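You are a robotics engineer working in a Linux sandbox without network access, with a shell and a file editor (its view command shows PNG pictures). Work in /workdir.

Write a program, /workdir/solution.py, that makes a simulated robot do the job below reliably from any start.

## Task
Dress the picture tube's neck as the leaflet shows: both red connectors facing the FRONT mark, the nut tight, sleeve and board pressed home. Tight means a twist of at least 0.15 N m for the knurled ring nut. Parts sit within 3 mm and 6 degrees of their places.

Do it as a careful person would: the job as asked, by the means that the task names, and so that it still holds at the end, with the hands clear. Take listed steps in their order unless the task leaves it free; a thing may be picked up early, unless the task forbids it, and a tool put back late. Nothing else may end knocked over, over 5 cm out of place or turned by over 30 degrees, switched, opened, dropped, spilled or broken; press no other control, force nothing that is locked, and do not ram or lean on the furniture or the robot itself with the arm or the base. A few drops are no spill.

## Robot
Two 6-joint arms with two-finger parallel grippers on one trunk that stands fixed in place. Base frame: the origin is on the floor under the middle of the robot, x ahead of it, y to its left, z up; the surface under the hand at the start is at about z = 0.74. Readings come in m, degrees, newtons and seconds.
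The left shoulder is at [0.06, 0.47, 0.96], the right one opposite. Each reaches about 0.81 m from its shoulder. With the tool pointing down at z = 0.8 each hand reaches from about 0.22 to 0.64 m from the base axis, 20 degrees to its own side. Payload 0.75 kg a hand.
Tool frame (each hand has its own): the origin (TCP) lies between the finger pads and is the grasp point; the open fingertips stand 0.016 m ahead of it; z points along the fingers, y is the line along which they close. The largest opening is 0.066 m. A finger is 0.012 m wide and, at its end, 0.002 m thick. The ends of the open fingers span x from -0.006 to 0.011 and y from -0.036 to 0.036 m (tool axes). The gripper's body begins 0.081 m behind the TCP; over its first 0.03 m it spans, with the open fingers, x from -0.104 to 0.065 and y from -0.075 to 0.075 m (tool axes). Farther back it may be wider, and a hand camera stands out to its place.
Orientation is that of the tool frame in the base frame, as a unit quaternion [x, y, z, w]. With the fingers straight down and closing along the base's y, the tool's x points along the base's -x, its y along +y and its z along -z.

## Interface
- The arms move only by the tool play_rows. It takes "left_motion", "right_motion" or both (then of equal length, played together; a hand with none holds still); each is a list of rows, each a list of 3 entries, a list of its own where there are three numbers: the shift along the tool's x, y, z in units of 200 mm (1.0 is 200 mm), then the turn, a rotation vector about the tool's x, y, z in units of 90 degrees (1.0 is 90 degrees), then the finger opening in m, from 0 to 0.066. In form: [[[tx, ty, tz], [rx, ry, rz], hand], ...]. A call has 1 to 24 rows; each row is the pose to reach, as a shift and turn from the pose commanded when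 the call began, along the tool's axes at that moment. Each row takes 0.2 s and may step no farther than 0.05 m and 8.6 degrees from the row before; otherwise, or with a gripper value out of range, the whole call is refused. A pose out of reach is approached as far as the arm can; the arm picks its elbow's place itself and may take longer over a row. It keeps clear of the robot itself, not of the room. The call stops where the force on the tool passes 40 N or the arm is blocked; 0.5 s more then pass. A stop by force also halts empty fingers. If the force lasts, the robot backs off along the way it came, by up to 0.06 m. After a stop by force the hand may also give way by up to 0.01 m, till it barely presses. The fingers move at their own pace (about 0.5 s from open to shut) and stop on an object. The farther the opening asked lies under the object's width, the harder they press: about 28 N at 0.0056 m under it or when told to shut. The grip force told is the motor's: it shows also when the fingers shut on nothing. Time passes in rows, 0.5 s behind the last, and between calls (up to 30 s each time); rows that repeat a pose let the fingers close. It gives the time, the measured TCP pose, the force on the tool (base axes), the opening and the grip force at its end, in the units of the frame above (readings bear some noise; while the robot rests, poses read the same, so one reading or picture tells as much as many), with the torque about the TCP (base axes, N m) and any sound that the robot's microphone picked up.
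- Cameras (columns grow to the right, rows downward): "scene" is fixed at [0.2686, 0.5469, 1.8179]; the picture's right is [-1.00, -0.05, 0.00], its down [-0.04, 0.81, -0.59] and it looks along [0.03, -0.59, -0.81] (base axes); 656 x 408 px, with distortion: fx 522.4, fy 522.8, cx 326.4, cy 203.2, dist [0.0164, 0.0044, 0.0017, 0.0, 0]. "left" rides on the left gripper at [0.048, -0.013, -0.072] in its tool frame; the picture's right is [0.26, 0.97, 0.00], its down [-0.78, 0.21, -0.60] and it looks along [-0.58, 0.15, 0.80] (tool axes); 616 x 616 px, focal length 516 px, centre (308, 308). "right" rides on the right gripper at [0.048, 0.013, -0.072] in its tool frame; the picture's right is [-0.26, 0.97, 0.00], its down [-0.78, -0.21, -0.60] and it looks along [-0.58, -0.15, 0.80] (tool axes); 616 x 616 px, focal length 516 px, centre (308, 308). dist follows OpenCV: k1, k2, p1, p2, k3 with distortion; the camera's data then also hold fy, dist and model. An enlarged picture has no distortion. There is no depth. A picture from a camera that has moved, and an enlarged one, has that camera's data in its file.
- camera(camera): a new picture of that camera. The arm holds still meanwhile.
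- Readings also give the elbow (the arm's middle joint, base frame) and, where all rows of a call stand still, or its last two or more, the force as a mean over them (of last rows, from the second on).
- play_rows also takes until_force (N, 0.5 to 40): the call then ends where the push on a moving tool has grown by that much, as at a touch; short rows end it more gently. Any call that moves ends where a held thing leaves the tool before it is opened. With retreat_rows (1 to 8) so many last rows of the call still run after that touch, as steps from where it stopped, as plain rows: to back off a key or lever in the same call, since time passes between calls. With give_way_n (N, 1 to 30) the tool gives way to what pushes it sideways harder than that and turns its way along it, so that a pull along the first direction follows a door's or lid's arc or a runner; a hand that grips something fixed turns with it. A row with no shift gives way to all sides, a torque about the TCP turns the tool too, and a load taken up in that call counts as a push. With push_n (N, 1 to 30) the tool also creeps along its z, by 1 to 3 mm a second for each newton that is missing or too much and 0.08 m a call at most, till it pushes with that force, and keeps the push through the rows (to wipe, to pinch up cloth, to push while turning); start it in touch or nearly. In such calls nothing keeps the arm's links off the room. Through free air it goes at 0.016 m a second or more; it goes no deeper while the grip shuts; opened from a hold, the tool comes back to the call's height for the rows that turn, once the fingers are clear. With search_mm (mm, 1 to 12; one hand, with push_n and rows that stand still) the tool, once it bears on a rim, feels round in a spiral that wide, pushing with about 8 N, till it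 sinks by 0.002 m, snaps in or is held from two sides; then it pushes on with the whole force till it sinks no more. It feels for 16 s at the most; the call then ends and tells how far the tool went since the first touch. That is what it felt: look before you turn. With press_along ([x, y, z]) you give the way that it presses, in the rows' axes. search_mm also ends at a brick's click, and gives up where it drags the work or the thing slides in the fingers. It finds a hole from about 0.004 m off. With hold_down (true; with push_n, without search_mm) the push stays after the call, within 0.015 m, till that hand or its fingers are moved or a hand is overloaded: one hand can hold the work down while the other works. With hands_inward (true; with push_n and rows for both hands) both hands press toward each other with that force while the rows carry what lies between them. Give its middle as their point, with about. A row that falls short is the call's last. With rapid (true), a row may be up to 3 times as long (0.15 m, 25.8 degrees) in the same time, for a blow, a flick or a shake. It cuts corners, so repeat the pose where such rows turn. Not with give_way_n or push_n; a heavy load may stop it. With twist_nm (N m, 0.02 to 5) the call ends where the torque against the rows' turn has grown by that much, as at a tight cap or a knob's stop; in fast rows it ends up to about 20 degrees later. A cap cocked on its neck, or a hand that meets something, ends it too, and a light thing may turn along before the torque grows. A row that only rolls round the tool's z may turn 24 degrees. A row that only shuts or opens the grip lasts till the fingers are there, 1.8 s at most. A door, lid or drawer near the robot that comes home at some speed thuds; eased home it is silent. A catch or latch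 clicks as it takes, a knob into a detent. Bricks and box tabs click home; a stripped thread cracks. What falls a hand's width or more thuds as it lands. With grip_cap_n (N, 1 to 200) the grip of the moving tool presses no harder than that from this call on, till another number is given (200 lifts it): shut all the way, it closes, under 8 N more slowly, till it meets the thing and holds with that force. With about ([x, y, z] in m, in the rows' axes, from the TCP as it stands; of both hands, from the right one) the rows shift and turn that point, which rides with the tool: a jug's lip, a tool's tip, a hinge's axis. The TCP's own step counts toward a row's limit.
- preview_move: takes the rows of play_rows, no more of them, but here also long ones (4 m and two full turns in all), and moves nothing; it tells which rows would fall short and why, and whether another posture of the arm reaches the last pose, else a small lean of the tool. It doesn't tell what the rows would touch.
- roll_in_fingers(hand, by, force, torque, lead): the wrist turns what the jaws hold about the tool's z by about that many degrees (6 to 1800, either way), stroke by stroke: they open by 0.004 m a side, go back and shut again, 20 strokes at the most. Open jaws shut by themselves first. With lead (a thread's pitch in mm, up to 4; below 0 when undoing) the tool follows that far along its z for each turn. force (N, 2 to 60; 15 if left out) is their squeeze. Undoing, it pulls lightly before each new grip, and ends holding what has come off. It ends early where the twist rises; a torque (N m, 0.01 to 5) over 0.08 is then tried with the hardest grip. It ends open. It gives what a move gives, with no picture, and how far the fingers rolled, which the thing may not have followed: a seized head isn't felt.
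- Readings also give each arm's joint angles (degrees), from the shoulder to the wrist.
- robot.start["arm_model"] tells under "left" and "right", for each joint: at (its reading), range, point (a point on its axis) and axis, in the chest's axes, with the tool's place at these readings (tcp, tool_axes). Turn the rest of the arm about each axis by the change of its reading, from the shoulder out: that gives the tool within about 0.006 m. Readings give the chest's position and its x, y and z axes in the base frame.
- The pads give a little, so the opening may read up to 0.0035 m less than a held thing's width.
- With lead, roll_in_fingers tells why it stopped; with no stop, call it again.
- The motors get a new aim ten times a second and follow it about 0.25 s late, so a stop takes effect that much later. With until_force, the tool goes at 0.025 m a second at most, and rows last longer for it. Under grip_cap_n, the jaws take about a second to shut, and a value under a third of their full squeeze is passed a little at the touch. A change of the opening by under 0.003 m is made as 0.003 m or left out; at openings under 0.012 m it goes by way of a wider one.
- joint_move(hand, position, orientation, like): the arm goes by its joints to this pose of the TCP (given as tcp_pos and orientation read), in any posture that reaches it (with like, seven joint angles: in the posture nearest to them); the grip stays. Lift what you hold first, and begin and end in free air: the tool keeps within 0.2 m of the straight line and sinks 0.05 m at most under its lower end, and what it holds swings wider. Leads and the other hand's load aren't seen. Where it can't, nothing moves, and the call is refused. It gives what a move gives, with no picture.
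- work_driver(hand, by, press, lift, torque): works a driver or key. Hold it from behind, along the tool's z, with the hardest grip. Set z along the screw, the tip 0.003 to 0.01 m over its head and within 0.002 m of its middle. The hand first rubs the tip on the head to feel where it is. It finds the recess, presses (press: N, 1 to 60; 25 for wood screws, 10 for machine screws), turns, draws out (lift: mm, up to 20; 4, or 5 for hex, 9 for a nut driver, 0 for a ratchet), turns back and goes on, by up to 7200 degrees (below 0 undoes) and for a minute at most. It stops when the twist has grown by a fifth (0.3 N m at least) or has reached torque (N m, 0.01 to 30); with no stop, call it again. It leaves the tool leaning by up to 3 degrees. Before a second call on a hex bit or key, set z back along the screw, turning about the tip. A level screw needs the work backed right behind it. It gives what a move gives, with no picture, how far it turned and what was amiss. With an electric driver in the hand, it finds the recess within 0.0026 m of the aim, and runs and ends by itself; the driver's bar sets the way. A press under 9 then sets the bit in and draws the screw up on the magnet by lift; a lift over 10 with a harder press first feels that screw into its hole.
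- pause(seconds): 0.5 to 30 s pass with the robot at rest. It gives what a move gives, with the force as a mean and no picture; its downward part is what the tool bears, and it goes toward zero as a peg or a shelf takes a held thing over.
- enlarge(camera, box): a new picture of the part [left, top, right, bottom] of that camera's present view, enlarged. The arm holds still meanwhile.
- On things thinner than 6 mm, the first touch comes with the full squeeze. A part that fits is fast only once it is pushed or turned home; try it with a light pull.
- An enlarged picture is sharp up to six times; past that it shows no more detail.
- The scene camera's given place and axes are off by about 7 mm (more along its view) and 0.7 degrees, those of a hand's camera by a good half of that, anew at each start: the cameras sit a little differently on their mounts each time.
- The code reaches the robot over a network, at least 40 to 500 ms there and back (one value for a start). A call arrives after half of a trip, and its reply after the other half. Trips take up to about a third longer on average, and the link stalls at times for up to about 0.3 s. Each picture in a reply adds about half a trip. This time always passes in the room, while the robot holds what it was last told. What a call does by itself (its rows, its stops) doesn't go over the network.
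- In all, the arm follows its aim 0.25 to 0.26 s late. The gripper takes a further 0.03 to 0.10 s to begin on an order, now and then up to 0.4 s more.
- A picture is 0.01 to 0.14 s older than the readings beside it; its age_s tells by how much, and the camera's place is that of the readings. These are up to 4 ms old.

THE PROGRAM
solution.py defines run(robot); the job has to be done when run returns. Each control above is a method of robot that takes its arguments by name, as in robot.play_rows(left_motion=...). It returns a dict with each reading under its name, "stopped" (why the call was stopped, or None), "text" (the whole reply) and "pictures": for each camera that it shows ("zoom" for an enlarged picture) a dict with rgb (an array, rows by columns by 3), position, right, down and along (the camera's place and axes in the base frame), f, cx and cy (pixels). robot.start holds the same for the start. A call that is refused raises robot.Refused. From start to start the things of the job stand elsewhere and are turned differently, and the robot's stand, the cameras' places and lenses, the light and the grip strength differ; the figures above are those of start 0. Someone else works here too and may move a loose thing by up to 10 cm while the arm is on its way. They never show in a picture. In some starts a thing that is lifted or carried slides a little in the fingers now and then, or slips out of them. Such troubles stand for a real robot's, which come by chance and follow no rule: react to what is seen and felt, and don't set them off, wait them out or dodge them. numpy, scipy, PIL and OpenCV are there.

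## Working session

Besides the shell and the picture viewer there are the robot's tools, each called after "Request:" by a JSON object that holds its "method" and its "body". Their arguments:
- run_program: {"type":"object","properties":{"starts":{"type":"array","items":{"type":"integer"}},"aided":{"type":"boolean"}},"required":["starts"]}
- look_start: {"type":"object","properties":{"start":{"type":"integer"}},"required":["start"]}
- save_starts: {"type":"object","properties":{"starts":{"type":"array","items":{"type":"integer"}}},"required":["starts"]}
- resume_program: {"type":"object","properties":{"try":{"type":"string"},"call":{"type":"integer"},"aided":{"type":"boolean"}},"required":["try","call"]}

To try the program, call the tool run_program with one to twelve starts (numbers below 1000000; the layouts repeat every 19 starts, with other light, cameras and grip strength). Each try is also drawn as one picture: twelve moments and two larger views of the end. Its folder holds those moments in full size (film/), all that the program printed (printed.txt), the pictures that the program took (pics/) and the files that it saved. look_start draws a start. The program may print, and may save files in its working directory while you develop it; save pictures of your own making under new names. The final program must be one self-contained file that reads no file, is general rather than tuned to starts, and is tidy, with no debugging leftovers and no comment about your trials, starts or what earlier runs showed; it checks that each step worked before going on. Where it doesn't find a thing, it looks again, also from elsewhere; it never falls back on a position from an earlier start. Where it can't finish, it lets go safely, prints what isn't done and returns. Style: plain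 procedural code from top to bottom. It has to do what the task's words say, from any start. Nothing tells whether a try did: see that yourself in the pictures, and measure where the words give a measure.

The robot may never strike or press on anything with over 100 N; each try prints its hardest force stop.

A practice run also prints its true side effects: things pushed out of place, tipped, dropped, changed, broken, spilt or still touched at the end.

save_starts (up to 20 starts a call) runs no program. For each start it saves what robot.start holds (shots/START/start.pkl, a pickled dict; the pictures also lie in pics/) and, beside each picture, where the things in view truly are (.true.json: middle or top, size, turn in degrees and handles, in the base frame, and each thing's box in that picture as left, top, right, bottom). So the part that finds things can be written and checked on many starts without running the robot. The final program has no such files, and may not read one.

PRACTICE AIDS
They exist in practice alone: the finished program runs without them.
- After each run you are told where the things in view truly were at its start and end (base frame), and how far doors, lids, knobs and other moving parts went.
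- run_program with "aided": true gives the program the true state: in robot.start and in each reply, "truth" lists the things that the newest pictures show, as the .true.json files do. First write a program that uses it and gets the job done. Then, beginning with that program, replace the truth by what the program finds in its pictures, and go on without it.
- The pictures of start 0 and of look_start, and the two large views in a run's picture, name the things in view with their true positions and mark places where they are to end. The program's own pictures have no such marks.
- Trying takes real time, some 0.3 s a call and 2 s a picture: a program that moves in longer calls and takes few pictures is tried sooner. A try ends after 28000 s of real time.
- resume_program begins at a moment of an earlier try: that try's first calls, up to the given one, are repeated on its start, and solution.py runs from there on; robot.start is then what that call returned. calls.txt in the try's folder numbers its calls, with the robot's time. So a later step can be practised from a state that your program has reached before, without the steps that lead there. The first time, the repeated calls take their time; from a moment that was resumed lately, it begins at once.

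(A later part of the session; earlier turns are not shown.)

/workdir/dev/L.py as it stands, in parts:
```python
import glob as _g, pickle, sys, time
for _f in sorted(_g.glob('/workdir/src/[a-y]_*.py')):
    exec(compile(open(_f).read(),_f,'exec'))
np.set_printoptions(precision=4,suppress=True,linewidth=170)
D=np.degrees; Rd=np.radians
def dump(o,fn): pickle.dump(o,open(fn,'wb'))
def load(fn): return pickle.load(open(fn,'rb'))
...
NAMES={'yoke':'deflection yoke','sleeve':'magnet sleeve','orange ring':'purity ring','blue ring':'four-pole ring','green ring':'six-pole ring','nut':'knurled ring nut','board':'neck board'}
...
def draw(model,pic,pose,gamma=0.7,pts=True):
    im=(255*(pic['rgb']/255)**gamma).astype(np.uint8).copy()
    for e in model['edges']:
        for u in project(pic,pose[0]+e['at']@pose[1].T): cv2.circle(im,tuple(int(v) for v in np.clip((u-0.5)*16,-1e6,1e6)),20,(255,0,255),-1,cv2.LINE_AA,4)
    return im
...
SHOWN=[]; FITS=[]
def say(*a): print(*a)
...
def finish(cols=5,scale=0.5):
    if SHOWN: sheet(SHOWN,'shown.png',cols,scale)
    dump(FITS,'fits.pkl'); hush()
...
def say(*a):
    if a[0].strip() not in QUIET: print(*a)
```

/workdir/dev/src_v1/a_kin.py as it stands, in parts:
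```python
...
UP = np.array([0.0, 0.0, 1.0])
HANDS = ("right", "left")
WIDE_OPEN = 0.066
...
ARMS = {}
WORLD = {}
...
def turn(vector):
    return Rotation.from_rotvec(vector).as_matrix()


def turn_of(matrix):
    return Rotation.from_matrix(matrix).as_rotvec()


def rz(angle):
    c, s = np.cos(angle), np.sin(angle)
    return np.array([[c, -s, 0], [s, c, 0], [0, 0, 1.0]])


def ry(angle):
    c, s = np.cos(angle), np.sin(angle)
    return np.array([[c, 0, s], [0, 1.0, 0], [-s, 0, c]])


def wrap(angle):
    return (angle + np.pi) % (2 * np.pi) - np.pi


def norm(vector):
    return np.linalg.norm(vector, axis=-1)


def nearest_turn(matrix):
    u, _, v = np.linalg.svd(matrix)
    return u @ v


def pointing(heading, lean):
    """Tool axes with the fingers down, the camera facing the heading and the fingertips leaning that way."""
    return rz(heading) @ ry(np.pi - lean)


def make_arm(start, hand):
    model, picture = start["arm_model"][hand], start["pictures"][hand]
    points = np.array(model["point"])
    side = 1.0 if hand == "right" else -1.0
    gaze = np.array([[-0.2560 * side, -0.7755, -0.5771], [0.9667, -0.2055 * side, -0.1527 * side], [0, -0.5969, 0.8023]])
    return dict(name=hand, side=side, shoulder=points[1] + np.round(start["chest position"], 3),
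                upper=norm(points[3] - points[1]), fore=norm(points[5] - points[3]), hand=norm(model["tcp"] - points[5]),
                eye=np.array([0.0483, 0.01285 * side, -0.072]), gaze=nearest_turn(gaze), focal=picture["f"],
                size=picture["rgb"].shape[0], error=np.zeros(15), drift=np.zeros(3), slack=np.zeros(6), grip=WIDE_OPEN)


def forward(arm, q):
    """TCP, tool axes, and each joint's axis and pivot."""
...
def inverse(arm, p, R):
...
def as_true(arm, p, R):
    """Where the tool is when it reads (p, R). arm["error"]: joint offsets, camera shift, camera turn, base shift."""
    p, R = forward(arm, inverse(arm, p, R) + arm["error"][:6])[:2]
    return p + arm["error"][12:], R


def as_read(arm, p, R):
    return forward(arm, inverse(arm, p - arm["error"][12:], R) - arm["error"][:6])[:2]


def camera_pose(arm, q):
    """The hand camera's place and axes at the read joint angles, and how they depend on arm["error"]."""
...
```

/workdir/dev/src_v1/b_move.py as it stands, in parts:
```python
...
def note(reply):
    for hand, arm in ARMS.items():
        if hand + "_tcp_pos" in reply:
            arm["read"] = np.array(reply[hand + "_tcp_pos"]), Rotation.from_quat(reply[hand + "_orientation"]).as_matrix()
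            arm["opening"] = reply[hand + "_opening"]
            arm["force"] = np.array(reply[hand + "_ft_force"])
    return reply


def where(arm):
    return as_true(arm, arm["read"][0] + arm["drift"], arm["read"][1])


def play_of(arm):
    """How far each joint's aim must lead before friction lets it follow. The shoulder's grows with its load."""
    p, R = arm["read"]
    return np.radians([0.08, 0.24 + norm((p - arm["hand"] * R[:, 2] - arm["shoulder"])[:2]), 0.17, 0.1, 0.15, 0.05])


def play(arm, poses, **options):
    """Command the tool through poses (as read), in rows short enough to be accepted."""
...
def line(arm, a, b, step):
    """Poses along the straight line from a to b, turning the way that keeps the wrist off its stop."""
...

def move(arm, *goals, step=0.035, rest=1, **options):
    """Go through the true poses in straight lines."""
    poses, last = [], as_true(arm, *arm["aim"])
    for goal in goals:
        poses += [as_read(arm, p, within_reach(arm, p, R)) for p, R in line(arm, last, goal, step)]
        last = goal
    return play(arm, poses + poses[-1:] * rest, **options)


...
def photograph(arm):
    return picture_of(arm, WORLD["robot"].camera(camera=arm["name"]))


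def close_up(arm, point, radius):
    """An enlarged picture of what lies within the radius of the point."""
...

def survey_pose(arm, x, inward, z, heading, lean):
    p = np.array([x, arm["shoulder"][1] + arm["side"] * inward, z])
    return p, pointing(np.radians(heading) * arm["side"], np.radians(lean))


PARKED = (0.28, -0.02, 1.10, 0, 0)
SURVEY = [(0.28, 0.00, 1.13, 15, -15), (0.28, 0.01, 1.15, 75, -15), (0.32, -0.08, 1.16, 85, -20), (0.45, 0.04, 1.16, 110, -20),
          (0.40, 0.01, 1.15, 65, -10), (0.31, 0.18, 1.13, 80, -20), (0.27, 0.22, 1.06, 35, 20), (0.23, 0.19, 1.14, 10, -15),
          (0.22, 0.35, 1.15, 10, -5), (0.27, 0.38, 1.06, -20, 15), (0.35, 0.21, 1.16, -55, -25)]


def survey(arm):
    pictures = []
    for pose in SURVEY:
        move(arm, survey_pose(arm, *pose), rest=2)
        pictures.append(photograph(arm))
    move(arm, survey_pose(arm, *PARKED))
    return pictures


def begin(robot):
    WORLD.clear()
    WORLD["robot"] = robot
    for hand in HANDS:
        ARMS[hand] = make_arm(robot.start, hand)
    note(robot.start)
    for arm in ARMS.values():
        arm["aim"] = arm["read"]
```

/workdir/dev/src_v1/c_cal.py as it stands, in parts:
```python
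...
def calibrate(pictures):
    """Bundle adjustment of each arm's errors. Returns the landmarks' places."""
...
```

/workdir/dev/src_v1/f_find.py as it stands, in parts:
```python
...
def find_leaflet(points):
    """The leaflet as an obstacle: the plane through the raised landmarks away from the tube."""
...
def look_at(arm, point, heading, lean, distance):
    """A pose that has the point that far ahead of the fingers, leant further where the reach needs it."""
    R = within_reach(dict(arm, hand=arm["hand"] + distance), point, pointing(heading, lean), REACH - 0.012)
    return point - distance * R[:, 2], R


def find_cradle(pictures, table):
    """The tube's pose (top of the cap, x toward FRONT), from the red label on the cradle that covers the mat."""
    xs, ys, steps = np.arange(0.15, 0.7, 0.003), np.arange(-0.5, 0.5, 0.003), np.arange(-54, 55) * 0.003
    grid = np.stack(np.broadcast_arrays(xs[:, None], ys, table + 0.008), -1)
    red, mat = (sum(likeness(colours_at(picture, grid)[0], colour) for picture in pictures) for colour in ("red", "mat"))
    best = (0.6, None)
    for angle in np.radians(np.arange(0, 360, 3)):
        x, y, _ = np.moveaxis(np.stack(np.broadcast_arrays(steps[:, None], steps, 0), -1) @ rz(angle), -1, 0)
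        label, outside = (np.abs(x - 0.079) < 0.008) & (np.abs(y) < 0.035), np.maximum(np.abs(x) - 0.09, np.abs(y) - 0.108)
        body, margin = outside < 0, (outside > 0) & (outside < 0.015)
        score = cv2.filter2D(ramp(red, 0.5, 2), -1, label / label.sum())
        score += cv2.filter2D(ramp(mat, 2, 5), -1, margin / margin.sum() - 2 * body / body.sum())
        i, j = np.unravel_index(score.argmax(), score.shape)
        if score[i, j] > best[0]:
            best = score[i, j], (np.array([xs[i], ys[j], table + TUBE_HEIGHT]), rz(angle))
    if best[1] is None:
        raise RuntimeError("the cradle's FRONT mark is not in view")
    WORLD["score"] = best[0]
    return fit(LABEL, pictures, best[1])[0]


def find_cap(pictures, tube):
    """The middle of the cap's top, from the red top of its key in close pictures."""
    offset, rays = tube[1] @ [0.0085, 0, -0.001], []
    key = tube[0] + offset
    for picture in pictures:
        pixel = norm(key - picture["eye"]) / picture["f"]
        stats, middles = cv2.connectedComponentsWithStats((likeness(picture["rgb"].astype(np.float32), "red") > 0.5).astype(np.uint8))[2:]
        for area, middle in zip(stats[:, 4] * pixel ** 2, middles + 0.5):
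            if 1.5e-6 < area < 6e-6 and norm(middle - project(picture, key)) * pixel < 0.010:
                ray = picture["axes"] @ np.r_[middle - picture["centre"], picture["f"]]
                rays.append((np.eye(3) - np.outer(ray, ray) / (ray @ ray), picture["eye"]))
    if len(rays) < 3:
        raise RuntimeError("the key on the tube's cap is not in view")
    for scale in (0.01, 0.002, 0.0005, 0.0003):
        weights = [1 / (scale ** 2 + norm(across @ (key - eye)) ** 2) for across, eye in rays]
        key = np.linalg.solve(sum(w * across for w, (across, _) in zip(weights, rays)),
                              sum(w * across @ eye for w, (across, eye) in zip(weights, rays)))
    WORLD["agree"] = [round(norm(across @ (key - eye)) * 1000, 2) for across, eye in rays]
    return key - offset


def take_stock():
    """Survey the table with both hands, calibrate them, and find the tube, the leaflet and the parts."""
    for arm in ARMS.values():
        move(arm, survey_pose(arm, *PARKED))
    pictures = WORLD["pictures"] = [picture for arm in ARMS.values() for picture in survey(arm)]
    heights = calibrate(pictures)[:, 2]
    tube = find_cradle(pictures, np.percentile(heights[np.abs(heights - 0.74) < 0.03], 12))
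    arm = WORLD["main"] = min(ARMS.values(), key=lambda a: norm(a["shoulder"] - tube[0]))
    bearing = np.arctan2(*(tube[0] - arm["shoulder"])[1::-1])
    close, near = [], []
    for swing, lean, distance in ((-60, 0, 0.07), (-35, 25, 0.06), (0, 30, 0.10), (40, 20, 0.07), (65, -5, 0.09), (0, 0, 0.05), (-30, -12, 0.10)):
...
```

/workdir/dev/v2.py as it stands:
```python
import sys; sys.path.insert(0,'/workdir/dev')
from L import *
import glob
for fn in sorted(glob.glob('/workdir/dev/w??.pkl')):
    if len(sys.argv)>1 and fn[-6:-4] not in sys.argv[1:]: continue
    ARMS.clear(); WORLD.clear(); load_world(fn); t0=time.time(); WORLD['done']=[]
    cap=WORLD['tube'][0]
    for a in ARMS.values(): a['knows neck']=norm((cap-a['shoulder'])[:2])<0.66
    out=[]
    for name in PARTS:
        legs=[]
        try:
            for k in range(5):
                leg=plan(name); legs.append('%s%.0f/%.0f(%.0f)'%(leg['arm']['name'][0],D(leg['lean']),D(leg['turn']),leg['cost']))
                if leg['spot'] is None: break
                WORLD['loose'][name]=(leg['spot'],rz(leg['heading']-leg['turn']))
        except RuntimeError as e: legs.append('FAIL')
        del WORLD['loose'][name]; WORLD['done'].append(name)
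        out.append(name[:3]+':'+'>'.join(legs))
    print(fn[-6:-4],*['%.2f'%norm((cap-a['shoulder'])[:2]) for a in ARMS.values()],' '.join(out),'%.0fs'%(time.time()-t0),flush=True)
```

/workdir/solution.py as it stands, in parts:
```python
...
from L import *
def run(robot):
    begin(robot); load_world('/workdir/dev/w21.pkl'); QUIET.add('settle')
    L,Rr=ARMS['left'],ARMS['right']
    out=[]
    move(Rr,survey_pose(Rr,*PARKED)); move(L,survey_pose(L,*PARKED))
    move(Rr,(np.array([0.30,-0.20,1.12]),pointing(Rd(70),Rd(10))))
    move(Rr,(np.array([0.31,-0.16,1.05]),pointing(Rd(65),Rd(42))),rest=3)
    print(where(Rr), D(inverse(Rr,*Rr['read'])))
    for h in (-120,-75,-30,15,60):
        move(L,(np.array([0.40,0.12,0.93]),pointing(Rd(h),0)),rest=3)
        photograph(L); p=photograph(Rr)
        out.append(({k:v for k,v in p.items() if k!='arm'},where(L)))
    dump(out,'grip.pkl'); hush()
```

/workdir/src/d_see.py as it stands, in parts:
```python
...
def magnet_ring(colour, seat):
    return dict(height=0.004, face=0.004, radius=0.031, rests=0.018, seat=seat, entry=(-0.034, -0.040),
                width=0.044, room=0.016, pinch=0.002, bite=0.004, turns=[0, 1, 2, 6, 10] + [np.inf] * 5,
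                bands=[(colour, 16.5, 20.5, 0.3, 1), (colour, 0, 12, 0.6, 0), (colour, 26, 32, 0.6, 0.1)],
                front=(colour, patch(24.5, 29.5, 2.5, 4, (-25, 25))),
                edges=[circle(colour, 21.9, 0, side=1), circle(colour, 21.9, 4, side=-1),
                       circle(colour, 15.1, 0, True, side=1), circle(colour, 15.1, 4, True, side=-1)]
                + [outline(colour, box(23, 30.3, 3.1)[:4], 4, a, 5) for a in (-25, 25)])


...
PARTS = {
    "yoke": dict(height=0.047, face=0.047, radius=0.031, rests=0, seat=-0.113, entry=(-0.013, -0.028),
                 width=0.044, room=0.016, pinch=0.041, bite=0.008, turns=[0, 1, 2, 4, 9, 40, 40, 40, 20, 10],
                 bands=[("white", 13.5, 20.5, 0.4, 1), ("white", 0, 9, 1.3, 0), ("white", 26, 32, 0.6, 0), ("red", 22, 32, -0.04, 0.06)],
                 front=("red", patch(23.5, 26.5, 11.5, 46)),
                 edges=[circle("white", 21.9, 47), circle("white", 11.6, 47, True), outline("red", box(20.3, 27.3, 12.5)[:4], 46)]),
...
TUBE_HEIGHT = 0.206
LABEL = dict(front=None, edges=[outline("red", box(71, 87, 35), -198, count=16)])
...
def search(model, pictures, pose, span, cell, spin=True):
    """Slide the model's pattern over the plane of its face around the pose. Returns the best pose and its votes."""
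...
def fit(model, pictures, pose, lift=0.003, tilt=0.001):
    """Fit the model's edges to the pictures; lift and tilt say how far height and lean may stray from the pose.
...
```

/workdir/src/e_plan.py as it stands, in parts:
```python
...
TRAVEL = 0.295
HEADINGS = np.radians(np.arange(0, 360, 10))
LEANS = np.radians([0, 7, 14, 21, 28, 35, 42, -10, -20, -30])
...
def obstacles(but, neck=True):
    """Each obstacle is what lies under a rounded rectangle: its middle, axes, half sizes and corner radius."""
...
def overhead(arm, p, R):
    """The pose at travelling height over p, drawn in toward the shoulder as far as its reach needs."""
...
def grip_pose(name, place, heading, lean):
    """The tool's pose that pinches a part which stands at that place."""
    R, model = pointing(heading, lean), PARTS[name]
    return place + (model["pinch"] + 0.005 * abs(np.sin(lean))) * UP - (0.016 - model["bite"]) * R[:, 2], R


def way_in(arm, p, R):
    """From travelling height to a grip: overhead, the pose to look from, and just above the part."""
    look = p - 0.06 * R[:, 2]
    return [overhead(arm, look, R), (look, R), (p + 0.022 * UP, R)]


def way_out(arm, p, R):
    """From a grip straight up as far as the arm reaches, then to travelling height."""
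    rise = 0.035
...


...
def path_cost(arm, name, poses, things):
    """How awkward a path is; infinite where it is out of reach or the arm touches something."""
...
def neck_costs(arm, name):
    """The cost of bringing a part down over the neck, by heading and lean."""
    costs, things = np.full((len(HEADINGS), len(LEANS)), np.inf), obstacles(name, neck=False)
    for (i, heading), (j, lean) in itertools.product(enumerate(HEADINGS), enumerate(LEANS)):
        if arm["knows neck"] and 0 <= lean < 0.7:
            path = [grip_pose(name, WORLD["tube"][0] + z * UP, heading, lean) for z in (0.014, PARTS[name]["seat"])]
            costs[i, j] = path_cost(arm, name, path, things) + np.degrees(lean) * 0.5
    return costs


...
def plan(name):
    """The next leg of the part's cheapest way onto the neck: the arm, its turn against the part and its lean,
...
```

```bash
cd /workdir; python3 - <<'E'
s=open('src/a_kin.py').read()
s=s.replace('''def nearest_turn(matrix):''','''def yaw_of(R):
    return np.arctan2(R[1, 0], R[0, 0])


def relative(frame, pose):
    return (pose[0] - frame[0]) @ frame[1], frame[1].T @ pose[1]


def placed(frame, pose):
    return frame[0] + frame[1] @ pose[0], frame[1] @ pose[1]


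def nearest_turn(matrix):''')
s=s.replace("slack=np.zeros(6), grip=WIDE_OPEN)","slack=np.zeros(6), grip=WIDE_OPEN,\n                knows_neck=False, load=None)")
open('src/a_kin.py','w').write(s)

s=open('src/b_move.py').read()
s=s.replace('''            arm["force"] = np.array(reply[hand + "_ft_force"])
''','''            arm["force"], arm["torque"] = np.array(reply[hand + "_ft_force"]), np.array(reply[hand + "_torque"])
    WORLD["snaps"] += "snap" in str(reply.get("heard"))
    say("HEARD", reply.get("heard"), reply.get("stopped"), reply.get("time")) if reply.get("heard") or reply.get("stopped") else None
''')
s=s.replace('''    return play(arm, poses + poses[-1:] * rest, **options)
''','''    stopped = play(arm, poses + poses[-1:] * rest)["stopped"]
    if stopped:
        raise LookupError(f"the {arm['name']} arm was stopped: {stopped}")
''').replace("def move(arm, *goals, step=0.035, rest=1, **options):","def move(arm, *goals, step=0.035, rest=1):")
a=s.index('def survey_pose')
s=s[:a]+'''def survey_pose(arm, x, inward, z, heading, lean):
    p = np.array([x, arm["shoulder"][1] + arm["side"] * inward, z])
    return p, pointing(np.radians(heading) * arm["side"], np.radians(lean))


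def park(arm):
    pose = survey_pose(arm, 0.28, -0.02, 1.10, 0, 0)
    if norm(as_true(arm, *arm["aim"])[0] - pose[0]) > 0.01:
        move(arm, pose)


SURVEY = np.array([(0.28, 0.00, 1.13, 15, -15), (0.28, 0.01, 1.15, 75, -15), (0.32, -0.08, 1.16, 85, -20), (0.45, 0.04, 1.16, 110, -20),
                   (0.40, 0.01, 1.15, 65, -10), (0.31, 0.18, 1.13, 80, -20), (0.27, 0.22, 1.06, 35, 20), (0.23, 0.19, 1.14, 10, -15),
                   (0.22, 0.35, 1.15, 10, -5), (0.27, 0.38, 1.06, -20, 15), (0.35, 0.21, 1.16, -55, -25)])
OTHER_SURVEY = SURVEY + (0.04, 0, -0.01, -30, 5)


def survey(poses):
    """Pictures of the table from both hands."""
    pictures = []
    for arm in ARMS.values():
        park(arm)
    for arm in ARMS.values():
        for pose in poses:
            move(arm, survey_pose(arm, *pose), rest=2)
            pictures.append(photograph(arm))
        park(arm)
    return pictures


def begin(robot):
    WORLD.clear()
    WORLD.update(robot=robot, snaps=0, done=[], loose={}, pegs={})
    for hand in HANDS:
        ARMS[hand] = make_arm(robot.start, hand)
    note(robot.start)
    for arm in ARMS.values():
        arm["aim"] = arm["read"]
'''
open('src/b_move.py','w').write(s)

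s=open('src/e_plan.py').read()
s=s.replace('arm["knows neck"]','arm["knows_neck"]')
s=s.replace('''    R, model = pointing(heading, lean), PARTS[name]
    return place + (model["pinch"] + 0.005 * abs(np.sin(lean))) * UP - (0.016 - model["bite"]) * R[:, 2], R
''','''    R, model = pointing(heading, lean), PARTS[name]
    pinch = model["pinch"] + 0.005 * abs(np.sin(lean))
    if model["rests"] and abs(place[2] - WORLD["table"] - model["rests"]) < 0.008:
        pinch -= 0.0027
    return place + pinch * UP - (0.016 - model["bite"]) * R[:, 2], R
''').replace('that stands at that place."""','that stands at that place; a ring on its peg is taken deeper."""').replace('which stands at that place."""','which stands at that place; a ring on its peg is taken deeper."""')
open('src/e_plan.py','w').write(s)
s=open('src/d_see.py').read()
s=s.replace("room=0.016, pinch=0.002, bite=0.004","room=0.016, pinch=0.0047, bite=0.004")
open('src/d_see.py','w').write(s)

s=open('src/f_find.py').read()
s=s.replace('''    WORLD["score"] = best[0]\n''','''    say("cradle score", best[0])\n''')
s=s.replace('''    WORLD["agree"] = [round(norm(across @ (key - eye)) * 1000, 2) for across, eye in rays]\n''','''    say("cap rays", [round(norm(across @ (key - eye)) * 1000, 2) for across, eye in rays])\n''')
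a=s.index('def take_stock')
s=s[:a]+'''def view_cap(arm, cap):
    """Plain and enlarged pictures of the cap from several sides."""
    bearing, plain, close = np.arctan2(*(cap - arm["shoulder"])[1::-1]), [], []
    for swing, lean, distance in ((-60, 0, 0.07), (-35, 25, 0.06), (0, 30, 0.10), (40, 20, 0.07), (65, -5, 0.09), (0, 0, 0.05), (-30, -12, 0.10)):
        p, R = look_at(arm, cap, bearing + np.radians(swing) * arm["side"], np.radians(lean), distance)
        move(arm, (np.r_[p[:2], max(p[2], cap[2] + 0.08)], R), (p, R), rest=3)
        plain.append(photograph(arm))
        close.append(close_up(arm, cap, 0.022))
    move(arm, overhead(arm, *where(arm)))
    park(arm)
    return plain, close


def find_parts(pictures, names):
    """Enter the places of those parts that the pictures show standing on the mat or on a peg."""
    WORLD["pictures"] = pictures
    for name in names:
        levels = [(np.array([0.45, 0, WORLD["table"] + z]), np.eye(3)) for z in {0, PARTS[name]["rests"]}]
        pose, votes = max((search(PARTS[name], pictures, level, (0.28, 0.68), 0.002) for level in levels), key=lambda found: found[1])
        say("found", name, pose[0].round(3), round(np.degrees(yaw_of(pose[1]))), "votes %.1f" % votes)
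        WORLD["loose"].pop(name, None)
        if votes > 1.6:
            WORLD["loose"][name] = pose
            if pose[0][2] > WORLD["table"] + 0.01:
                WORLD["pegs"][name] = pose[0]


def take_stock():
    """Survey the table with both hands, calibrate them, and find the tube, the leaflet and the parts."""
    pictures = survey(SURVEY)
    heights = calibrate(pictures)[:, 2]
    cap, axes = find_cradle(pictures, np.percentile(heights[np.abs(heights - 0.74) < 0.03], 12))
    arms, views = sorted(ARMS.values(), key=lambda arm: norm(arm["shoulder"] - cap)), []
    for arm in arms:
        if arm is arms[0] or norm((arm["shoulder"] - cap)[:2]) < 0.66:
            plain, close = view_cap(arm, cap)
            pictures += plain
            views.append(close)
            arm["knows_neck"] = True
    points = calibrate(pictures)
    for picture in sum(views, []):
        picture["eye"], picture["axes"], _ = camera_pose(picture["arm"], picture["joints"])
    axes = rz(yaw_of(fit(LABEL, pictures, (find_cap(views[0], (cap, axes)), axes))[0][1]))
    caps = [find_cap(close, (cap, axes)) for close in views]
    arms[-1]["error"][12:] += caps[0] - caps[-1]
    say("cap", caps[0], round(np.degrees(yaw_of(axes)), 1), "other", ((caps[0] - caps[-1]) * 1000).round(1))
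    WORLD.update(tube=(caps[0], axes), table=caps[0][2] - TUBE_HEIGHT)
    WORLD["leaflet"] = find_leaflet(points)
    find_parts(pictures, PARTS)
'''
open('src/f_find.py','w').write(s)
E
cat > src/g_do.py <<'E'


# ---------------------------------------------------------------- fine moves, taking a part and setting it down
# A LookupError says that something is not where it was thought to be; the step then starts over with a new look.

def glide(arm, goal, step=0.005):
    """Go from where the tool truly is to the goal, taking up each joint's slack as it turns round."""
    here, aim, slack, poses = where(arm), inverse(arm, *arm["aim"]), arm["slack"], []
    joints = [inverse(arm, p - arm["error"][12:], R) for p, R in [here] + line(arm, here, goal, step)]
    for change in wrap(np.diff(joints, axis=0)):
        taken = np.clip(slack + 6 * change, -play_of(arm), play_of(arm))
        aim, slack = aim + change + taken - slack, taken
        poses.append(forward(arm, aim)[:2])
    return play(arm, poses + poses[-1:])["stopped"]


def shift(arm, vector, step=0.005):
    p, R = where(arm)
    return glide(arm, (p + vector, R), step)


def settle(arm, goal, within, tries):
    """Glide again and again until the tool stands at the goal."""
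    for _ in range(tries):
        if glide(arm, goal) or norm(arm["force"]) > 20:
            raise LookupError(f"the {arm['name']} hand has met something")
        p, R = where(arm)
        miss = goal[0] - p
        say("   settle", (miss * 1000).round(1), np.degrees(turn_of(goal[1] @ R.T)).round(1), arm["force"])
        if norm(miss[:2]) < within and abs(miss[2]) < 1.5 * within and norm(turn_of(goal[1] @ R.T)) < 0.015:
            break


def heave(arm, extra, height=0.035):
    """Lift straight up. The shoulder gets a head start, or the other joints would drag the load first."""
    joints = inverse(arm, *arm["aim"])
    joints[1] -= arm["slack"][1] + (1 + extra) * play_of(arm)[1]
    play(arm, [forward(arm, joints)[:2]])
    shift(arm, height * UP, 0.012)


def lower(arm, depth, push, firm=None):
    """Go down by the depth at most, or till the tool pushes that many newtons harder; then ease off.
    With firm, it goes on up to that push as long as no snap has been heard. Returns whether it met something."""
    floor, base, met, snaps = where(arm)[0][2] - depth, None, False, WORLD["snaps"]
    for _ in range(int(depth / 0.003 + (firm or push) / 2) + 4):
        left = where(arm)[0][2] - floor
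        if met or left < 0.0007:
            break
        if base is None or arm["force"][2] < base + 2:
            lead, slack = where(arm)[0] - as_true(arm, *arm["aim"])[0], arm["slack"]
        stopped = shift(arm, -np.clip(left, 0.002, 0.003) * UP)
        state(arm, "lower")
        base = min(arm["force"][2], 3) if base is None else base
        met = bool(stopped) or arm["force"][2] > base + (firm if firm and WORLD["snaps"] == snaps else push)
    reached, (p, R) = where(arm)[0], as_true(arm, *arm["aim"])
    if base is not None and reached[2] - p[2] > lead[2] + 0.002:
        play(arm, [as_read(arm, reached - lead, R)] * 2)
        arm["slack"] = slack
    return met


def set_grip(arm, opening):
    arm["grip"] = float(np.clip(opening, 0, WIDE_OPEN))
    play(arm, [arm["aim"]] * 3)


def gripping(arm, name):
    return arm["grip"] < PARTS[name]["width"] and abs(arm["opening"] - PARTS[name]["width"] - 0.002) < 0.007


def inspect(arm, name, pose, span):
    """Find a part that stands upright near the pose."""
    model = PARTS[name]
    picture = close_up(arm, pose[0] + model["face"] * UP, model["radius"] + span + 0.006)
    found, votes = search(model, [picture], pose, span, 0.0007)
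    found, agree = fit(model, [picture], found, 0.002)
    show(model, picture, found, name)
    say("  inspect", name, ((found[0] - pose[0]) * 1000).round(1), np.degrees(turn_of(found[1] @ pose[1].T))[2].round(1), "votes %.2f agree %.2f" % (votes, agree))
    if agree < 0.25:
        raise LookupError(f"the {name} is not where it was")
    return found


def inspect_held(arm, name):
    """Measure anew the part's pose in the tool frame: it may have slid or swung between the pads."""
    model, held = PARTS[name], arm["load"]
    if not gripping(arm, name):
        raise LookupError(f"the {name} is not in the fingers")
    picture = close_up(arm, placed(where(arm), held)[0] + model["face"] * UP, model["radius"] + 0.012)
    best = fit(model, [picture], placed(picture["tool"], held), 0.004, 0.1)
    for swing in np.radians([0, 8, -8, 16, -16]):
        if best[1] < 0.5:
            guess = placed(picture["tool"], placed(((0, 0, 0.008) - ry(swing)[:, 2] * 0.008, ry(swing)), held))
            guess = search(model, [picture], guess, 0.01, 0.0007, spin=False)[0]
            best = max(best, fit(model, [picture], guess, 0.004, 0.1), key=lambda found: found[1])
    if best[1] > 0.25:
        arm["load"] = relative(picture["tool"], best[0])
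    show(model, picture, best[0], name)
    say("  held", name, (arm["load"][0] * 1000).round(1), "moved", ((arm["load"][0] - held[0]) * 1000).round(1), np.degrees(turn_of(arm["load"][1] @ held[1].T)).round(1), "agree %.2f open %.1f" % (best[1], arm["opening"] * 1000))


def tool_for(arm, p, R):
    """The tool's pose that puts the held part at this pose."""
    R = R @ arm["load"][1].T
    return p - R @ arm["load"][0], R


def facing(arm, heading):
    """The held part's axes when it is upright and the hand has this heading."""
    return rz(heading - yaw_of(arm["load"][1].T @ ry(np.pi)))


def close_on(arm, name, pose, grip):
    settle(arm, grip, 0.001, 4)
    arm["load"] = relative(where(arm), pose)
    set_grip(arm, PARTS[name]["width"] - 0.010)
    inspect_held(arm, name)


def pick(name, leg):
    """Take the part and lift it. Returns False if a closer look shows that this grip will not do."""
    arm, model = leg["arm"], PARTS[name]

    def grip():
        p, R = WORLD["loose"][name]
        return grip_pose(name, p, leg["turn"] + yaw_of(R), leg["lean"])

    arm["grip"] = WIDE_OPEN
    move(arm, overhead(arm, *where(arm)), *way_in(arm, *grip())[:2], rest=3)
    WORLD["loose"][name] = inspect(arm, name, WORLD["loose"][name], 0.018)
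    if np.isinf(path_cost(arm, name, way_in(arm, *grip())[1:] + [grip()], obstacles(name))):
        move(arm, overhead(arm, *where(arm)))
        return False
    arm["grip"] = model["width"] + model["room"]
    settle(arm, way_in(arm, *grip())[2], 0.0015, 3)
    WORLD["loose"][name] = inspect(arm, name, WORLD["loose"][name], 0.004)
    arm["came_from"] = WORLD["loose"][name][0], leg["turn"] + yaw_of(WORLD["loose"][name][1])
    close_on(arm, name, WORLD["loose"][name], grip())
    way = way_out(arm, *where(arm))
    heave(arm, 1.6 if name == "yoke" else 0.7)
    del WORLD["loose"][name]
    inspect_held(arm, name)
    move(arm, *way)
    return True


def let_go(arm, name):
    set_grip(arm, max(arm["opening"], PARTS[name]["width"]) + 0.012)
    arm["load"] = None
    heave(arm, 0.3, 0.03)


def set_down(arm, name, spot, heading):
    move(arm, *way_out(arm, *tool_for(arm, spot, facing(arm, heading)))[::-1])
    inspect_held(arm, name)
    axes = facing(arm, heading)
    settle(arm, tool_for(arm, spot + 0.008 * UP, axes), 0.002, 3)
    lower(arm, 0.016, 4)
    WORLD["loose"][name] = np.r_[placed(where(arm), arm["load"])[0][:2], spot[2]], axes
    let_go(arm, name)
    move(arm, *way_out(arm, *where(arm)))


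def fetch(name):
    """Take the part, by way of the mat if need be, in a grip that can put it on the neck. Returns that leg."""
    for _ in range(6):
        leg = plan(name)
        say("leg", name, leg["arm"]["name"], "lean %.0f turn %.0f cost %.0f" % (np.degrees(leg["lean"]), np.degrees(leg["turn"]), leg["cost"]), leg["spot"])
        for arm in ARMS.values():
            if arm is not leg["arm"]:
                park(arm)
        if pick(name, leg):
            if leg["spot"] is None:
                return leg
            set_down(leg["arm"], name, leg["spot"], leg["heading"])
    raise LookupError(f"no good grip on the {name} came about")
E
cat > src/h_job.py <<'E'


# ---------------------------------------------------------------- work at the neck

def height_of(arm):
    """The held part's height against the top of the cap."""
    return placed(where(arm), arm["load"])[0][2] - WORLD["tube"][0][2]


def feed(arm, name, axes, aside):
    """Bring the held part down the neck's axis, steering at each step, till it is past the edge that it must go over."""
    axis, forces, (edge, past) = WORLD["tube"][0] + aside, [], PARTS[name]["entry"]
    for _ in range(40):
        (p, R), height = placed(where(arm), arm["load"]), height_of(arm)
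        if height > edge + 0.001 or not forces:
            forces.append(arm["force"][2])
        if height < past or arm["force"][2] > max(np.median(forces[-3:]), 0) + 5 or not gripping(arm, name):
            break
        step = np.clip((height - edge - 0.004) / 2, 0.002, 0.008)
        glide(arm, tool_for(arm, np.r_[(p + 0.7 * (axis - p))[:2], p[2] - step], turn(0.7 * turn_of(axes @ R.T)) @ R))
        say("   feed", ((placed(where(arm), arm["load"])[0] - WORLD["tube"][0]) * 1000).round(1), arm["force"].round(0))
    return height < past


def thread_on(arm, name, axes):
    cap = WORLD["tube"][0]
    goal = tool_for(arm, cap + 0.02 * UP, axes)
    move(arm, overhead(arm, *goal), goal)
    for attempt in range(8):
        inspect_held(arm, name)
        aside = rz(2.4 * attempt)[:, 0] * 0.0009 * (attempt > 1)
        settle(arm, tool_for(arm, cap + aside + 0.012 * UP, axes), 0.0015, 3)
        if feed(arm, name, axes, aside):
            return
        say("HELD UP", name, round(height_of(arm) * 1000, 1))
        shift(arm, (0.025 - height_of(arm)) * UP)
    raise LookupError(f"the {name} does not go over the neck")


def bring_home(arm, name):
    """Lower the part that is on the neck to its seat; press the sleeve and the board home."""
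    seat = PARTS[name]["seat"]
    if height_of(arm) > seat + 0.012:
        shift(arm, (seat + 0.008 - height_of(arm)) * UP)
    if "ring" in name:
        lower(arm, height_of(arm) - seat - 0.002, 4)
    elif name in ("sleeve", "board"):
        lower(arm, height_of(arm) - seat + 0.008, 22, firm=33)
    else:
        lower(arm, height_of(arm) - seat + 0.006, 6 if name == "yoke" else 3)
    say("bottom", name, round((height_of(arm) - seat) * 1000, 1), "snaps", WORLD["snaps"])


def stroke_for(arm):
    """The lean, first heading and angle of the stroke that suits this arm best for turning the nut."""
    costs, best = neck_costs(arm, "nut"), (-np.inf,)
    for (i, heading), (j, lean), steps in itertools.product(enumerate(HEADINGS), enumerate(LEANS), range(4, 17)):
        worth = 2 * steps - costs[i - np.arange(steps + 1), j].max()
        if worth > best[0]:
            best = worth, lean, heading, steps * HEADINGS[1]
    if len(best) == 1:
        raise RuntimeError("the hand has no room to turn the nut")
    return best[1:]


def tighten(arm):
    """Screw the nut down stroke by stroke till it takes twice the twist that is asked."""
    (lean, heading, angle), axis = stroke_for(arm), WORLD["tube"][0] + (PARTS["nut"]["seat"] + 0.0025) * UP
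    start = grip_pose("nut", axis, heading, lean)
    say("stroke", np.degrees([lean, heading, angle]))
    arm["grip"] = 0.052
    move(arm, (start[0] + 0.02 * UP, start[1]))
    for _ in range(int(np.radians(2400) / angle)):
        set_grip(arm, 0.052)
        move(arm, *[grip_pose("nut", axis, back, lean) for back in np.linspace(heading - angle, heading, 5)[1:] if _])
        settle(arm, start, 0.001, 4)
        set_grip(arm, 0.031)
        if not gripping(arm, "nut"):
            raise LookupError("the nut is not between the fingers")
        shift(arm, -0.001 * UP)
        turned = 0
        out = []  # dev
        while turned < angle and arm["torque"][2] < 0.3:
            step = np.radians(15 if arm["torque"][2] < 0.12 else 4)
            p, R = where(arm)
            glide(arm, (axis + rz(-step) @ (p - axis) - 0.0001 * UP, rz(-step) @ R))
            turned += step
            out.append(arm["torque"][2])  # dev
        state(arm, "stroke %s" % np.round(out, 2))
        if arm["torque"][2] >= 0.3:
            return
    raise RuntimeError("the nut does not come tight")


def look_at_neck(arm, name, axes):
    """The part's pose as the hand's camera sees it on the neck, or None."""
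    model = PARTS[name]
    seat = WORLD["tube"][0] + model["seat"] * UP
    picture, best = close_up(arm, seat + (model["face"] + 0.004) * UP, model["radius"] + 0.014), (None, 0.2)
    for height in np.arange(0, 0.03, 0.005):
        if best[1] < 0.5:
            best = max(best, fit(model, [picture], (seat + height * UP, axes), 0.003, 0.03), key=lambda found: found[1])
    show(model, picture, best[0] or (seat, axes), name)
    say("  on neck", name, *([((best[0][0] - seat) * 1000).round(1), np.degrees(turn_of(best[0][1] @ axes.T)).round(1)] if best[0] else []), "agree %.2f" % best[1])
    return best[0]


def mount(name):
    leg = fetch(name)
    arm = leg["arm"]
    axes = WORLD["tube"][1] if "front" in PARTS[name] else facing(arm, leg["heading"])
    thread_on(arm, name, axes)
    bring_home(arm, name)
    let_go(arm, name)
    look_at_neck(arm, name, axes)
    if name == "nut":
        tighten(arm)
        let_go(arm, name)
        look_at_neck(arm, name, axes)
    move(arm, *way_out(arm, *where(arm)))


def withdraw(name):
    """Put back what is held, and bring both hands up and away."""
    for arm in ARMS.values():
        if where(arm)[0][2] < WORLD["table"] + TRAVEL - 0.02 or arm["load"]:
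            if not gripping(arm, name):
                set_grip(arm, max(arm["opening"], PARTS[name]["width"] + 0.008))
            heave(arm, 0.3, 0.03)
            move(arm, *way_out(arm, *where(arm)))
        if gripping(arm, name):
            set_down(arm, name, *arm["came_from"])
        arm["load"] = None
        park(arm)


def dress(name):
    """Mount one part; after a surprise, look the table over and start again."""
    for attempt in range(6):
        try:
            if attempt:
                withdraw(name)
            for poses in (SURVEY, OTHER_SURVEY)[not attempt:]:
                if name not in WORLD["loose"] or (attempt and poses is SURVEY):
                    find_parts(survey(poses), [other for other in PARTS if other not in WORLD["done"]])
            if name not in WORLD["loose"]:
                raise RuntimeError(f"the {name} is nowhere to be seen")
            return mount(name)
        except LookupError as surprise:
            print(f"Looking again: {surprise}.")
            trouble(name, surprise)  # dev
    raise RuntimeError(f"the {name} could not be mounted")


def run(robot):
    begin(robot)
    name = next(iter(PARTS))
    try:
        take_stock()
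        for name in PARTS:
            dress(name)
            WORLD["done"].append(name)
            mounted(name)  # dev
        print("The neck is dressed.")
    except (RuntimeError, LookupError, robot.Refused) as reason:
        print(f"Stopped, because {reason}. Not done: {', '.join(part for part in PARTS if part not in WORLD['done'])}.")
    try:
        if "table" in WORLD:
            withdraw(name)
    except (LookupError, robot.Refused) as reason:
        print(f"The hands could not be parked: {reason}.")
E
cat >> dev/L.py <<'E'
QUIET={'settle'}
def state(arm,tag=''):
    p,R=where(arm); a,Ra=as_true(arm,*arm['aim']); cap=WORLD['tube'][0]
    print('  ',tag,((p-cap)*1000).round(1),'lag',((p-a)*1000).round(1),D(turn_of(R@Ra.T))[2].round(1),'F',arm['force'].round(0),'o %.1f'%(arm['opening']*1000))
def show(model,pic,pose,name=''):
    SHOWN.append(cv2.putText(cv2.resize(draw(model,pic,pose),(308,308),interpolation=cv2.INTER_AREA),str(len(SHOWN)),(3,15),0,0.5,(255,255,0),1))
    FITS.append((name,{k:v for k,v in pic.items() if k!='arm'},pose)); print('#%d'%(len(SHOWN)-1),end='')
def snap(tag):
    r=note(WORLD['robot'].pause(seconds=0.5)); print('CHECKPOINT',tag,r['time'])
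    W={k:v for k,v in WORLD.items() if k!='robot'}
    if 'pictures' in W: W['pictures']=[{k:v for k,v in p.items() if k not in('looks','spots','matches','arm')} for p in W['pictures']]
    if PICS.get('id')==id(WORLD.get('pictures')): W['pictures']=PICS['fn']
    else: PICS.update(id=id(WORLD.get('pictures')),fn='ck_%s.pkl'%tag)
    dump((ARMS,W),'ck_%s.pkl'%tag)
PICS={}
def restore(robot,folder,tag):
    A,W=load('%s/ck_%s.pkl'%(folder,tag))
    if isinstance(W.get('pictures'),str): W['pictures']=load(folder+'/'+W['pictures'])[1]['pictures']
    ARMS.clear(); ARMS.update(A); WORLD.clear(); WORLD.update(W); WORLD['robot']=robot
def told(name):
    r=WORLD['robot'].camera(camera='scene')
    for t in r.get('truth') or []:
        if t['name']==NAMES[name]: print('TRUTH',name,t['centre'],t['yaw'],'tilt',t['tilt'])
def mounted(name): snap(name.split()[0])
TROUBLES=[]
def trouble(name,e):
    import traceback; print('TROUBLE',[f.name for f in traceback.extract_tb(e.__traceback__)])
    TROUBLES.append(name); snap('trouble%d'%len(TROUBLES)); told(name)
def dev_run(robot):
    import traceback
    try: run(robot)
    except Exception: print('CRASH',traceback.format_exc())
    finally: finish(8,1)
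E
python3 - <<'E'
s=open('/workdir/src/h_job.py').read()
s=s.replace('''        take_stock()
''','''        take_stock()
        mounted("stock")  # dev
''')
open('/workdir/src/h_job.py','w').write(s)
E
cat > dev/build.py <<'E'
import glob,re,sys
text=''.join(open(f).read() for f in sorted(glob.glob('/workdir/src/[a-y]_*.py')))
if sys.argv[1:]==['dev']:
    helpers=open('/workdir/dev/L.py').read().split("exec(compile(open(_f).read(),_f,'exec'))\n")[1]
    text="import pickle,sys,time\nsys.path.insert(0,'/workdir/dev')\n"+text.replace('def run(robot)','def job(robot)')+helpers.replace('try: run(robot)','try: job(robot)')+'\nrun=dev_run\n'
else:
    text=''.join(l for l in text.splitlines(True) if not re.match(r'\s*(say|show|state)\(',l) and not l.rstrip().endswith('# dev'))
compile(text,'solution.py','exec'); open('/workdir/solution.py','w').write(text); print(len(text.splitlines()),'lines')
E
python3 dev/build.py && python3 -m pyflakes solution.py; python3 dev/build.py dev; sed -i "s/a\['knows neck'\]/a['knows_neck']/" dev/v2.py
```

```text
1168 lines
1288 lines
python3.13: No module named pyflakes
```

```bash
cd /workdir; python3 - <<'E'
s=open('/workdir/src/h_job.py').read()
s=s.replace('''        set_grip(arm, 0.052)
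        move(arm, *[grip_pose("nut", axis, back, lean) for back in np.linspace(heading - angle, heading, 5)[1:] if _])
''','')
s=s.replace('''        if arm["torque"][2] >= 0.3:
            return
''','''        if arm["torque"][2] >= 0.3:
            return
        set_grip(arm, 0.052)
        glide(arm, grip_pose("nut", axis, heading - angle / 2, lean))
''')
open('/workdir/src/h_job.py','w').write(s)
E
python3 dev/build.py dev
```

```text
1288 lines
```

Request:
{"method": "run_program", "body": {"starts": [23,26,31,35], "aided": true}}

```text
start 23: the program ran to its end; ended at 122 s after 69 calls; force stops 0; side effects: none; picture: runs/029_start23/film.png
truly, at the start (base frame, m): deflection yoke middle [0.581, 0.093, 0.763], turned 124.0 degrees; purity ring middle [0.503, -0.33, 0.76], turned -95.0 degrees; four-pole ring middle [0.549, -0.205, 0.76], turned -130.0 degrees; six-pole ring middle [0.526, -0.268, 0.76], turned -105.0 degrees; magnet sleeve middle [0.482, 0.218, 0.756], turned -32.0 degrees; knurled ring nut middle [0.3, -0.16, 0.745], turned -156.0 degrees; neck board middle [0.291, 0.196, 0.754], turned -118.0 degrees
truly, at the end (base frame, m): deflection yoke middle [0.581, 0.093, 0.763], turned 124.0 degrees; purity ring middle [0.503, -0.33, 0.76], turned -95.0 degrees; four-pole ring middle [0.549, -0.205, 0.76], turned -130.0 degrees; six-pole ring middle [0.526, -0.268, 0.76], turned -105.0 degrees; magnet sleeve middle [0.482, 0.218, 0.756], turned -32.0 degrees; knurled ring nut middle [0.3, -0.16, 0.745], turned -156.0 degrees; neck board middle [0.291, 0.196, 0.754], turned -118.0 degrees; peg board middle [0.529, -0.269, 0.752], turned -110.0 degrees; leaflet middle [0.774, 0.06, 0.873], turned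 -79.0 degrees

start 26: the program ran to its end; ended at 107 s after 69 calls; force stops 0; side effects: none; picture: runs/029_start26/film.png
truly, at the start (base frame, m): deflection yoke middle [0.525, -0.271, 0.763], turned -120.0 degrees; purity ring middle [0.243, -0.494, 0.76], turned -94.0 degrees; four-pole ring middle [0.287, -0.367, 0.76], turned -129.0 degrees; six-pole ring middle [0.265, -0.431, 0.76], turned -104.0 degrees; magnet sleeve middle [0.641, -0.153, 0.756], turned -154.0 degrees; knurled ring nut middle [0.232, -0.221, 0.745], turned 100.0 degrees; neck board middle [0.46, 0.088, 0.754], turned 155.0 degrees; leaflet middle [0.598, -0.464, 0.873], turned -129.0 degrees; peg board middle [0.268, -0.432, 0.752], turned -109.0 degrees
truly, at the end (base frame, m): deflection yoke middle [0.525, -0.271, 0.763], turned -120.0 degrees; purity ring middle [0.243, -0.494, 0.76], turned -94.0 degrees; four-pole ring middle [0.287, -0.367, 0.76], turned -129.0 degrees; six-pole ring middle [0.265, -0.431, 0.76], turned -104.0 degrees; magnet sleeve middle [0.641, -0.153, 0.756], turned -154.0 degrees; knurled ring nut middle [0.232, -0.221, 0.745], turned 100.0 degrees; neck board middle [0.46, 0.088, 0.754], turned 155.0 degrees; leaflet middle [0.598, -0.464, 0.873], turned -129.0 degrees; peg board middle [0.268, -0.432, 0.752], turned -109.0 degrees

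start 31: the program ran to its end; ended at 112 s after 69 calls; force stops 0; side effects: none; picture: runs/029_start31/film.png
truly, at the start (base frame, m): deflection yoke middle [0.501, -0.043, 0.763], turned 48.0 degrees; purity ring middle [0.475, -0.324, 0.76], turned -87.0 degrees; four-pole ring middle [0.502, -0.193, 0.76], turned -122.0 degrees; six-pole ring middle [0.489, -0.259, 0.76], turned -97.0 degrees; magnet sleeve middle [0.364, 0.238, 0.756], turned -32.0 degrees; knurled ring nut middle [0.351, -0.147, 0.745], turned 146.0 degrees; neck board middle [0.25, 0.109, 0.754], turned 179.0 degrees; peg board middle [0.492, -0.259, 0.752], turned -102.0 degrees
truly, at the end (base frame, m): deflection yoke middle [0.501, -0.043, 0.763], turned 48.0 degrees; purity ring middle [0.475, -0.324, 0.76], turned -87.0 degrees; four-pole ring middle [0.502, -0.193, 0.76], turned -122.0 degrees; six-pole ring middle [0.489, -0.259, 0.76], turned -97.0 degrees; magnet sleeve middle [0.364, 0.238, 0.756], turned -32.0 degrees; knurled ring nut middle [0.351, -0.147, 0.745], turned 146.0 degrees; neck board middle [0.25, 0.109, 0.754], turned 179.0 degrees; leaflet middle [0.693, 0.027, 0.873], turned -81.0 degrees; peg board middle [0.492, -0.259, 0.752], turned -102.0 degrees

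start 35: the program ran to its end; ended at 125 s after 69 calls; force stops 0; side effects: none; picture: runs/029_start35/film.png
truly, at the start (base frame, m): deflection yoke middle [0.44, 0.05, 0.763], turned -158.0 degrees; purity ring middle [0.391, -0.406, 0.76], turned -78.0 degrees; four-pole ring middle [0.397, -0.272, 0.76], turned -113.0 degrees; six-pole ring middle [0.394, -0.34, 0.76], turned -88.0 degrees; magnet sleeve middle [0.399, 0.132, 0.756], turned -97.0 degrees; knurled ring nut middle [0.235, -0.318, 0.745], turned -86.0 degrees; neck board middle [0.299, 0.143, 0.754], turned -129.0 degrees; peg board middle [0.397, -0.34, 0.752], turned -93.0 degrees
truly, at the end (base frame, m): deflection yoke middle [0.44, 0.05, 0.763], turned -158.0 degrees; purity ring middle [0.391, -0.406, 0.76], turned -78.0 degrees; four-pole ring middle [0.397, -0.272, 0.76], turned -113.0 degrees; six-pole ring middle [0.394, -0.34, 0.76], turned -88.0 degrees; magnet sleeve middle [0.399, 0.132, 0.756], turned -97.0 degrees; knurled ring nut middle [0.235, -0.318, 0.745], turned -86.0 degrees; neck board middle [0.299, 0.143, 0.754], turned -129.0 degrees; leaflet middle [0.648, -0.191, 0.873], turned -96.0 degrees; peg board middle [0.397, -0.34, 0.752], turned -93.0 degrees
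```

```bash
cd /workdir; for s in 23 26; do grep -v '^$' runs/029_start$s/printed.txt | tail -22; done
```

```text
cradle score 1.1752837
Stopped, because 'table'. Not done: yoke, sleeve, orange ring, blue ring, green ring, nut, board.
cradle score 1.0930259
Stopped, because 'table'. Not done: yoke, sleeve, orange ring, blue ring, green ring, nut, board.
```

```bash
cd /workdir; python3 - <<'E'
s=open('/workdir/src/f_find.py').read()
s=s.replace('''    cap, axes = find_cradle(pictures, np.percentile(heights[np.abs(heights - 0.74) < 0.03], 12))
''','''    WORLD["table"] = np.percentile(heights[np.abs(heights - 0.74) < 0.03], 12)
    cap, axes = find_cradle(pictures, WORLD["table"])
''')
open('/workdir/src/f_find.py','w').write(s)
E
python3 dev/build.py dev; cat > log.sh <<'E'
# usage: sh log.sh run start [pattern to leave out]
r=$(ls -d runs/$1_start$2); grep -v '^$' $r/printed.txt | grep -Ev "${3:-^ +(feed|lower)}" | sed "s/np.float64//g; s/  */ /g" | cut -c1-220; cp $r/shown.png pics/a.png 2>/dev/null
E
```

```text
1289 lines
```

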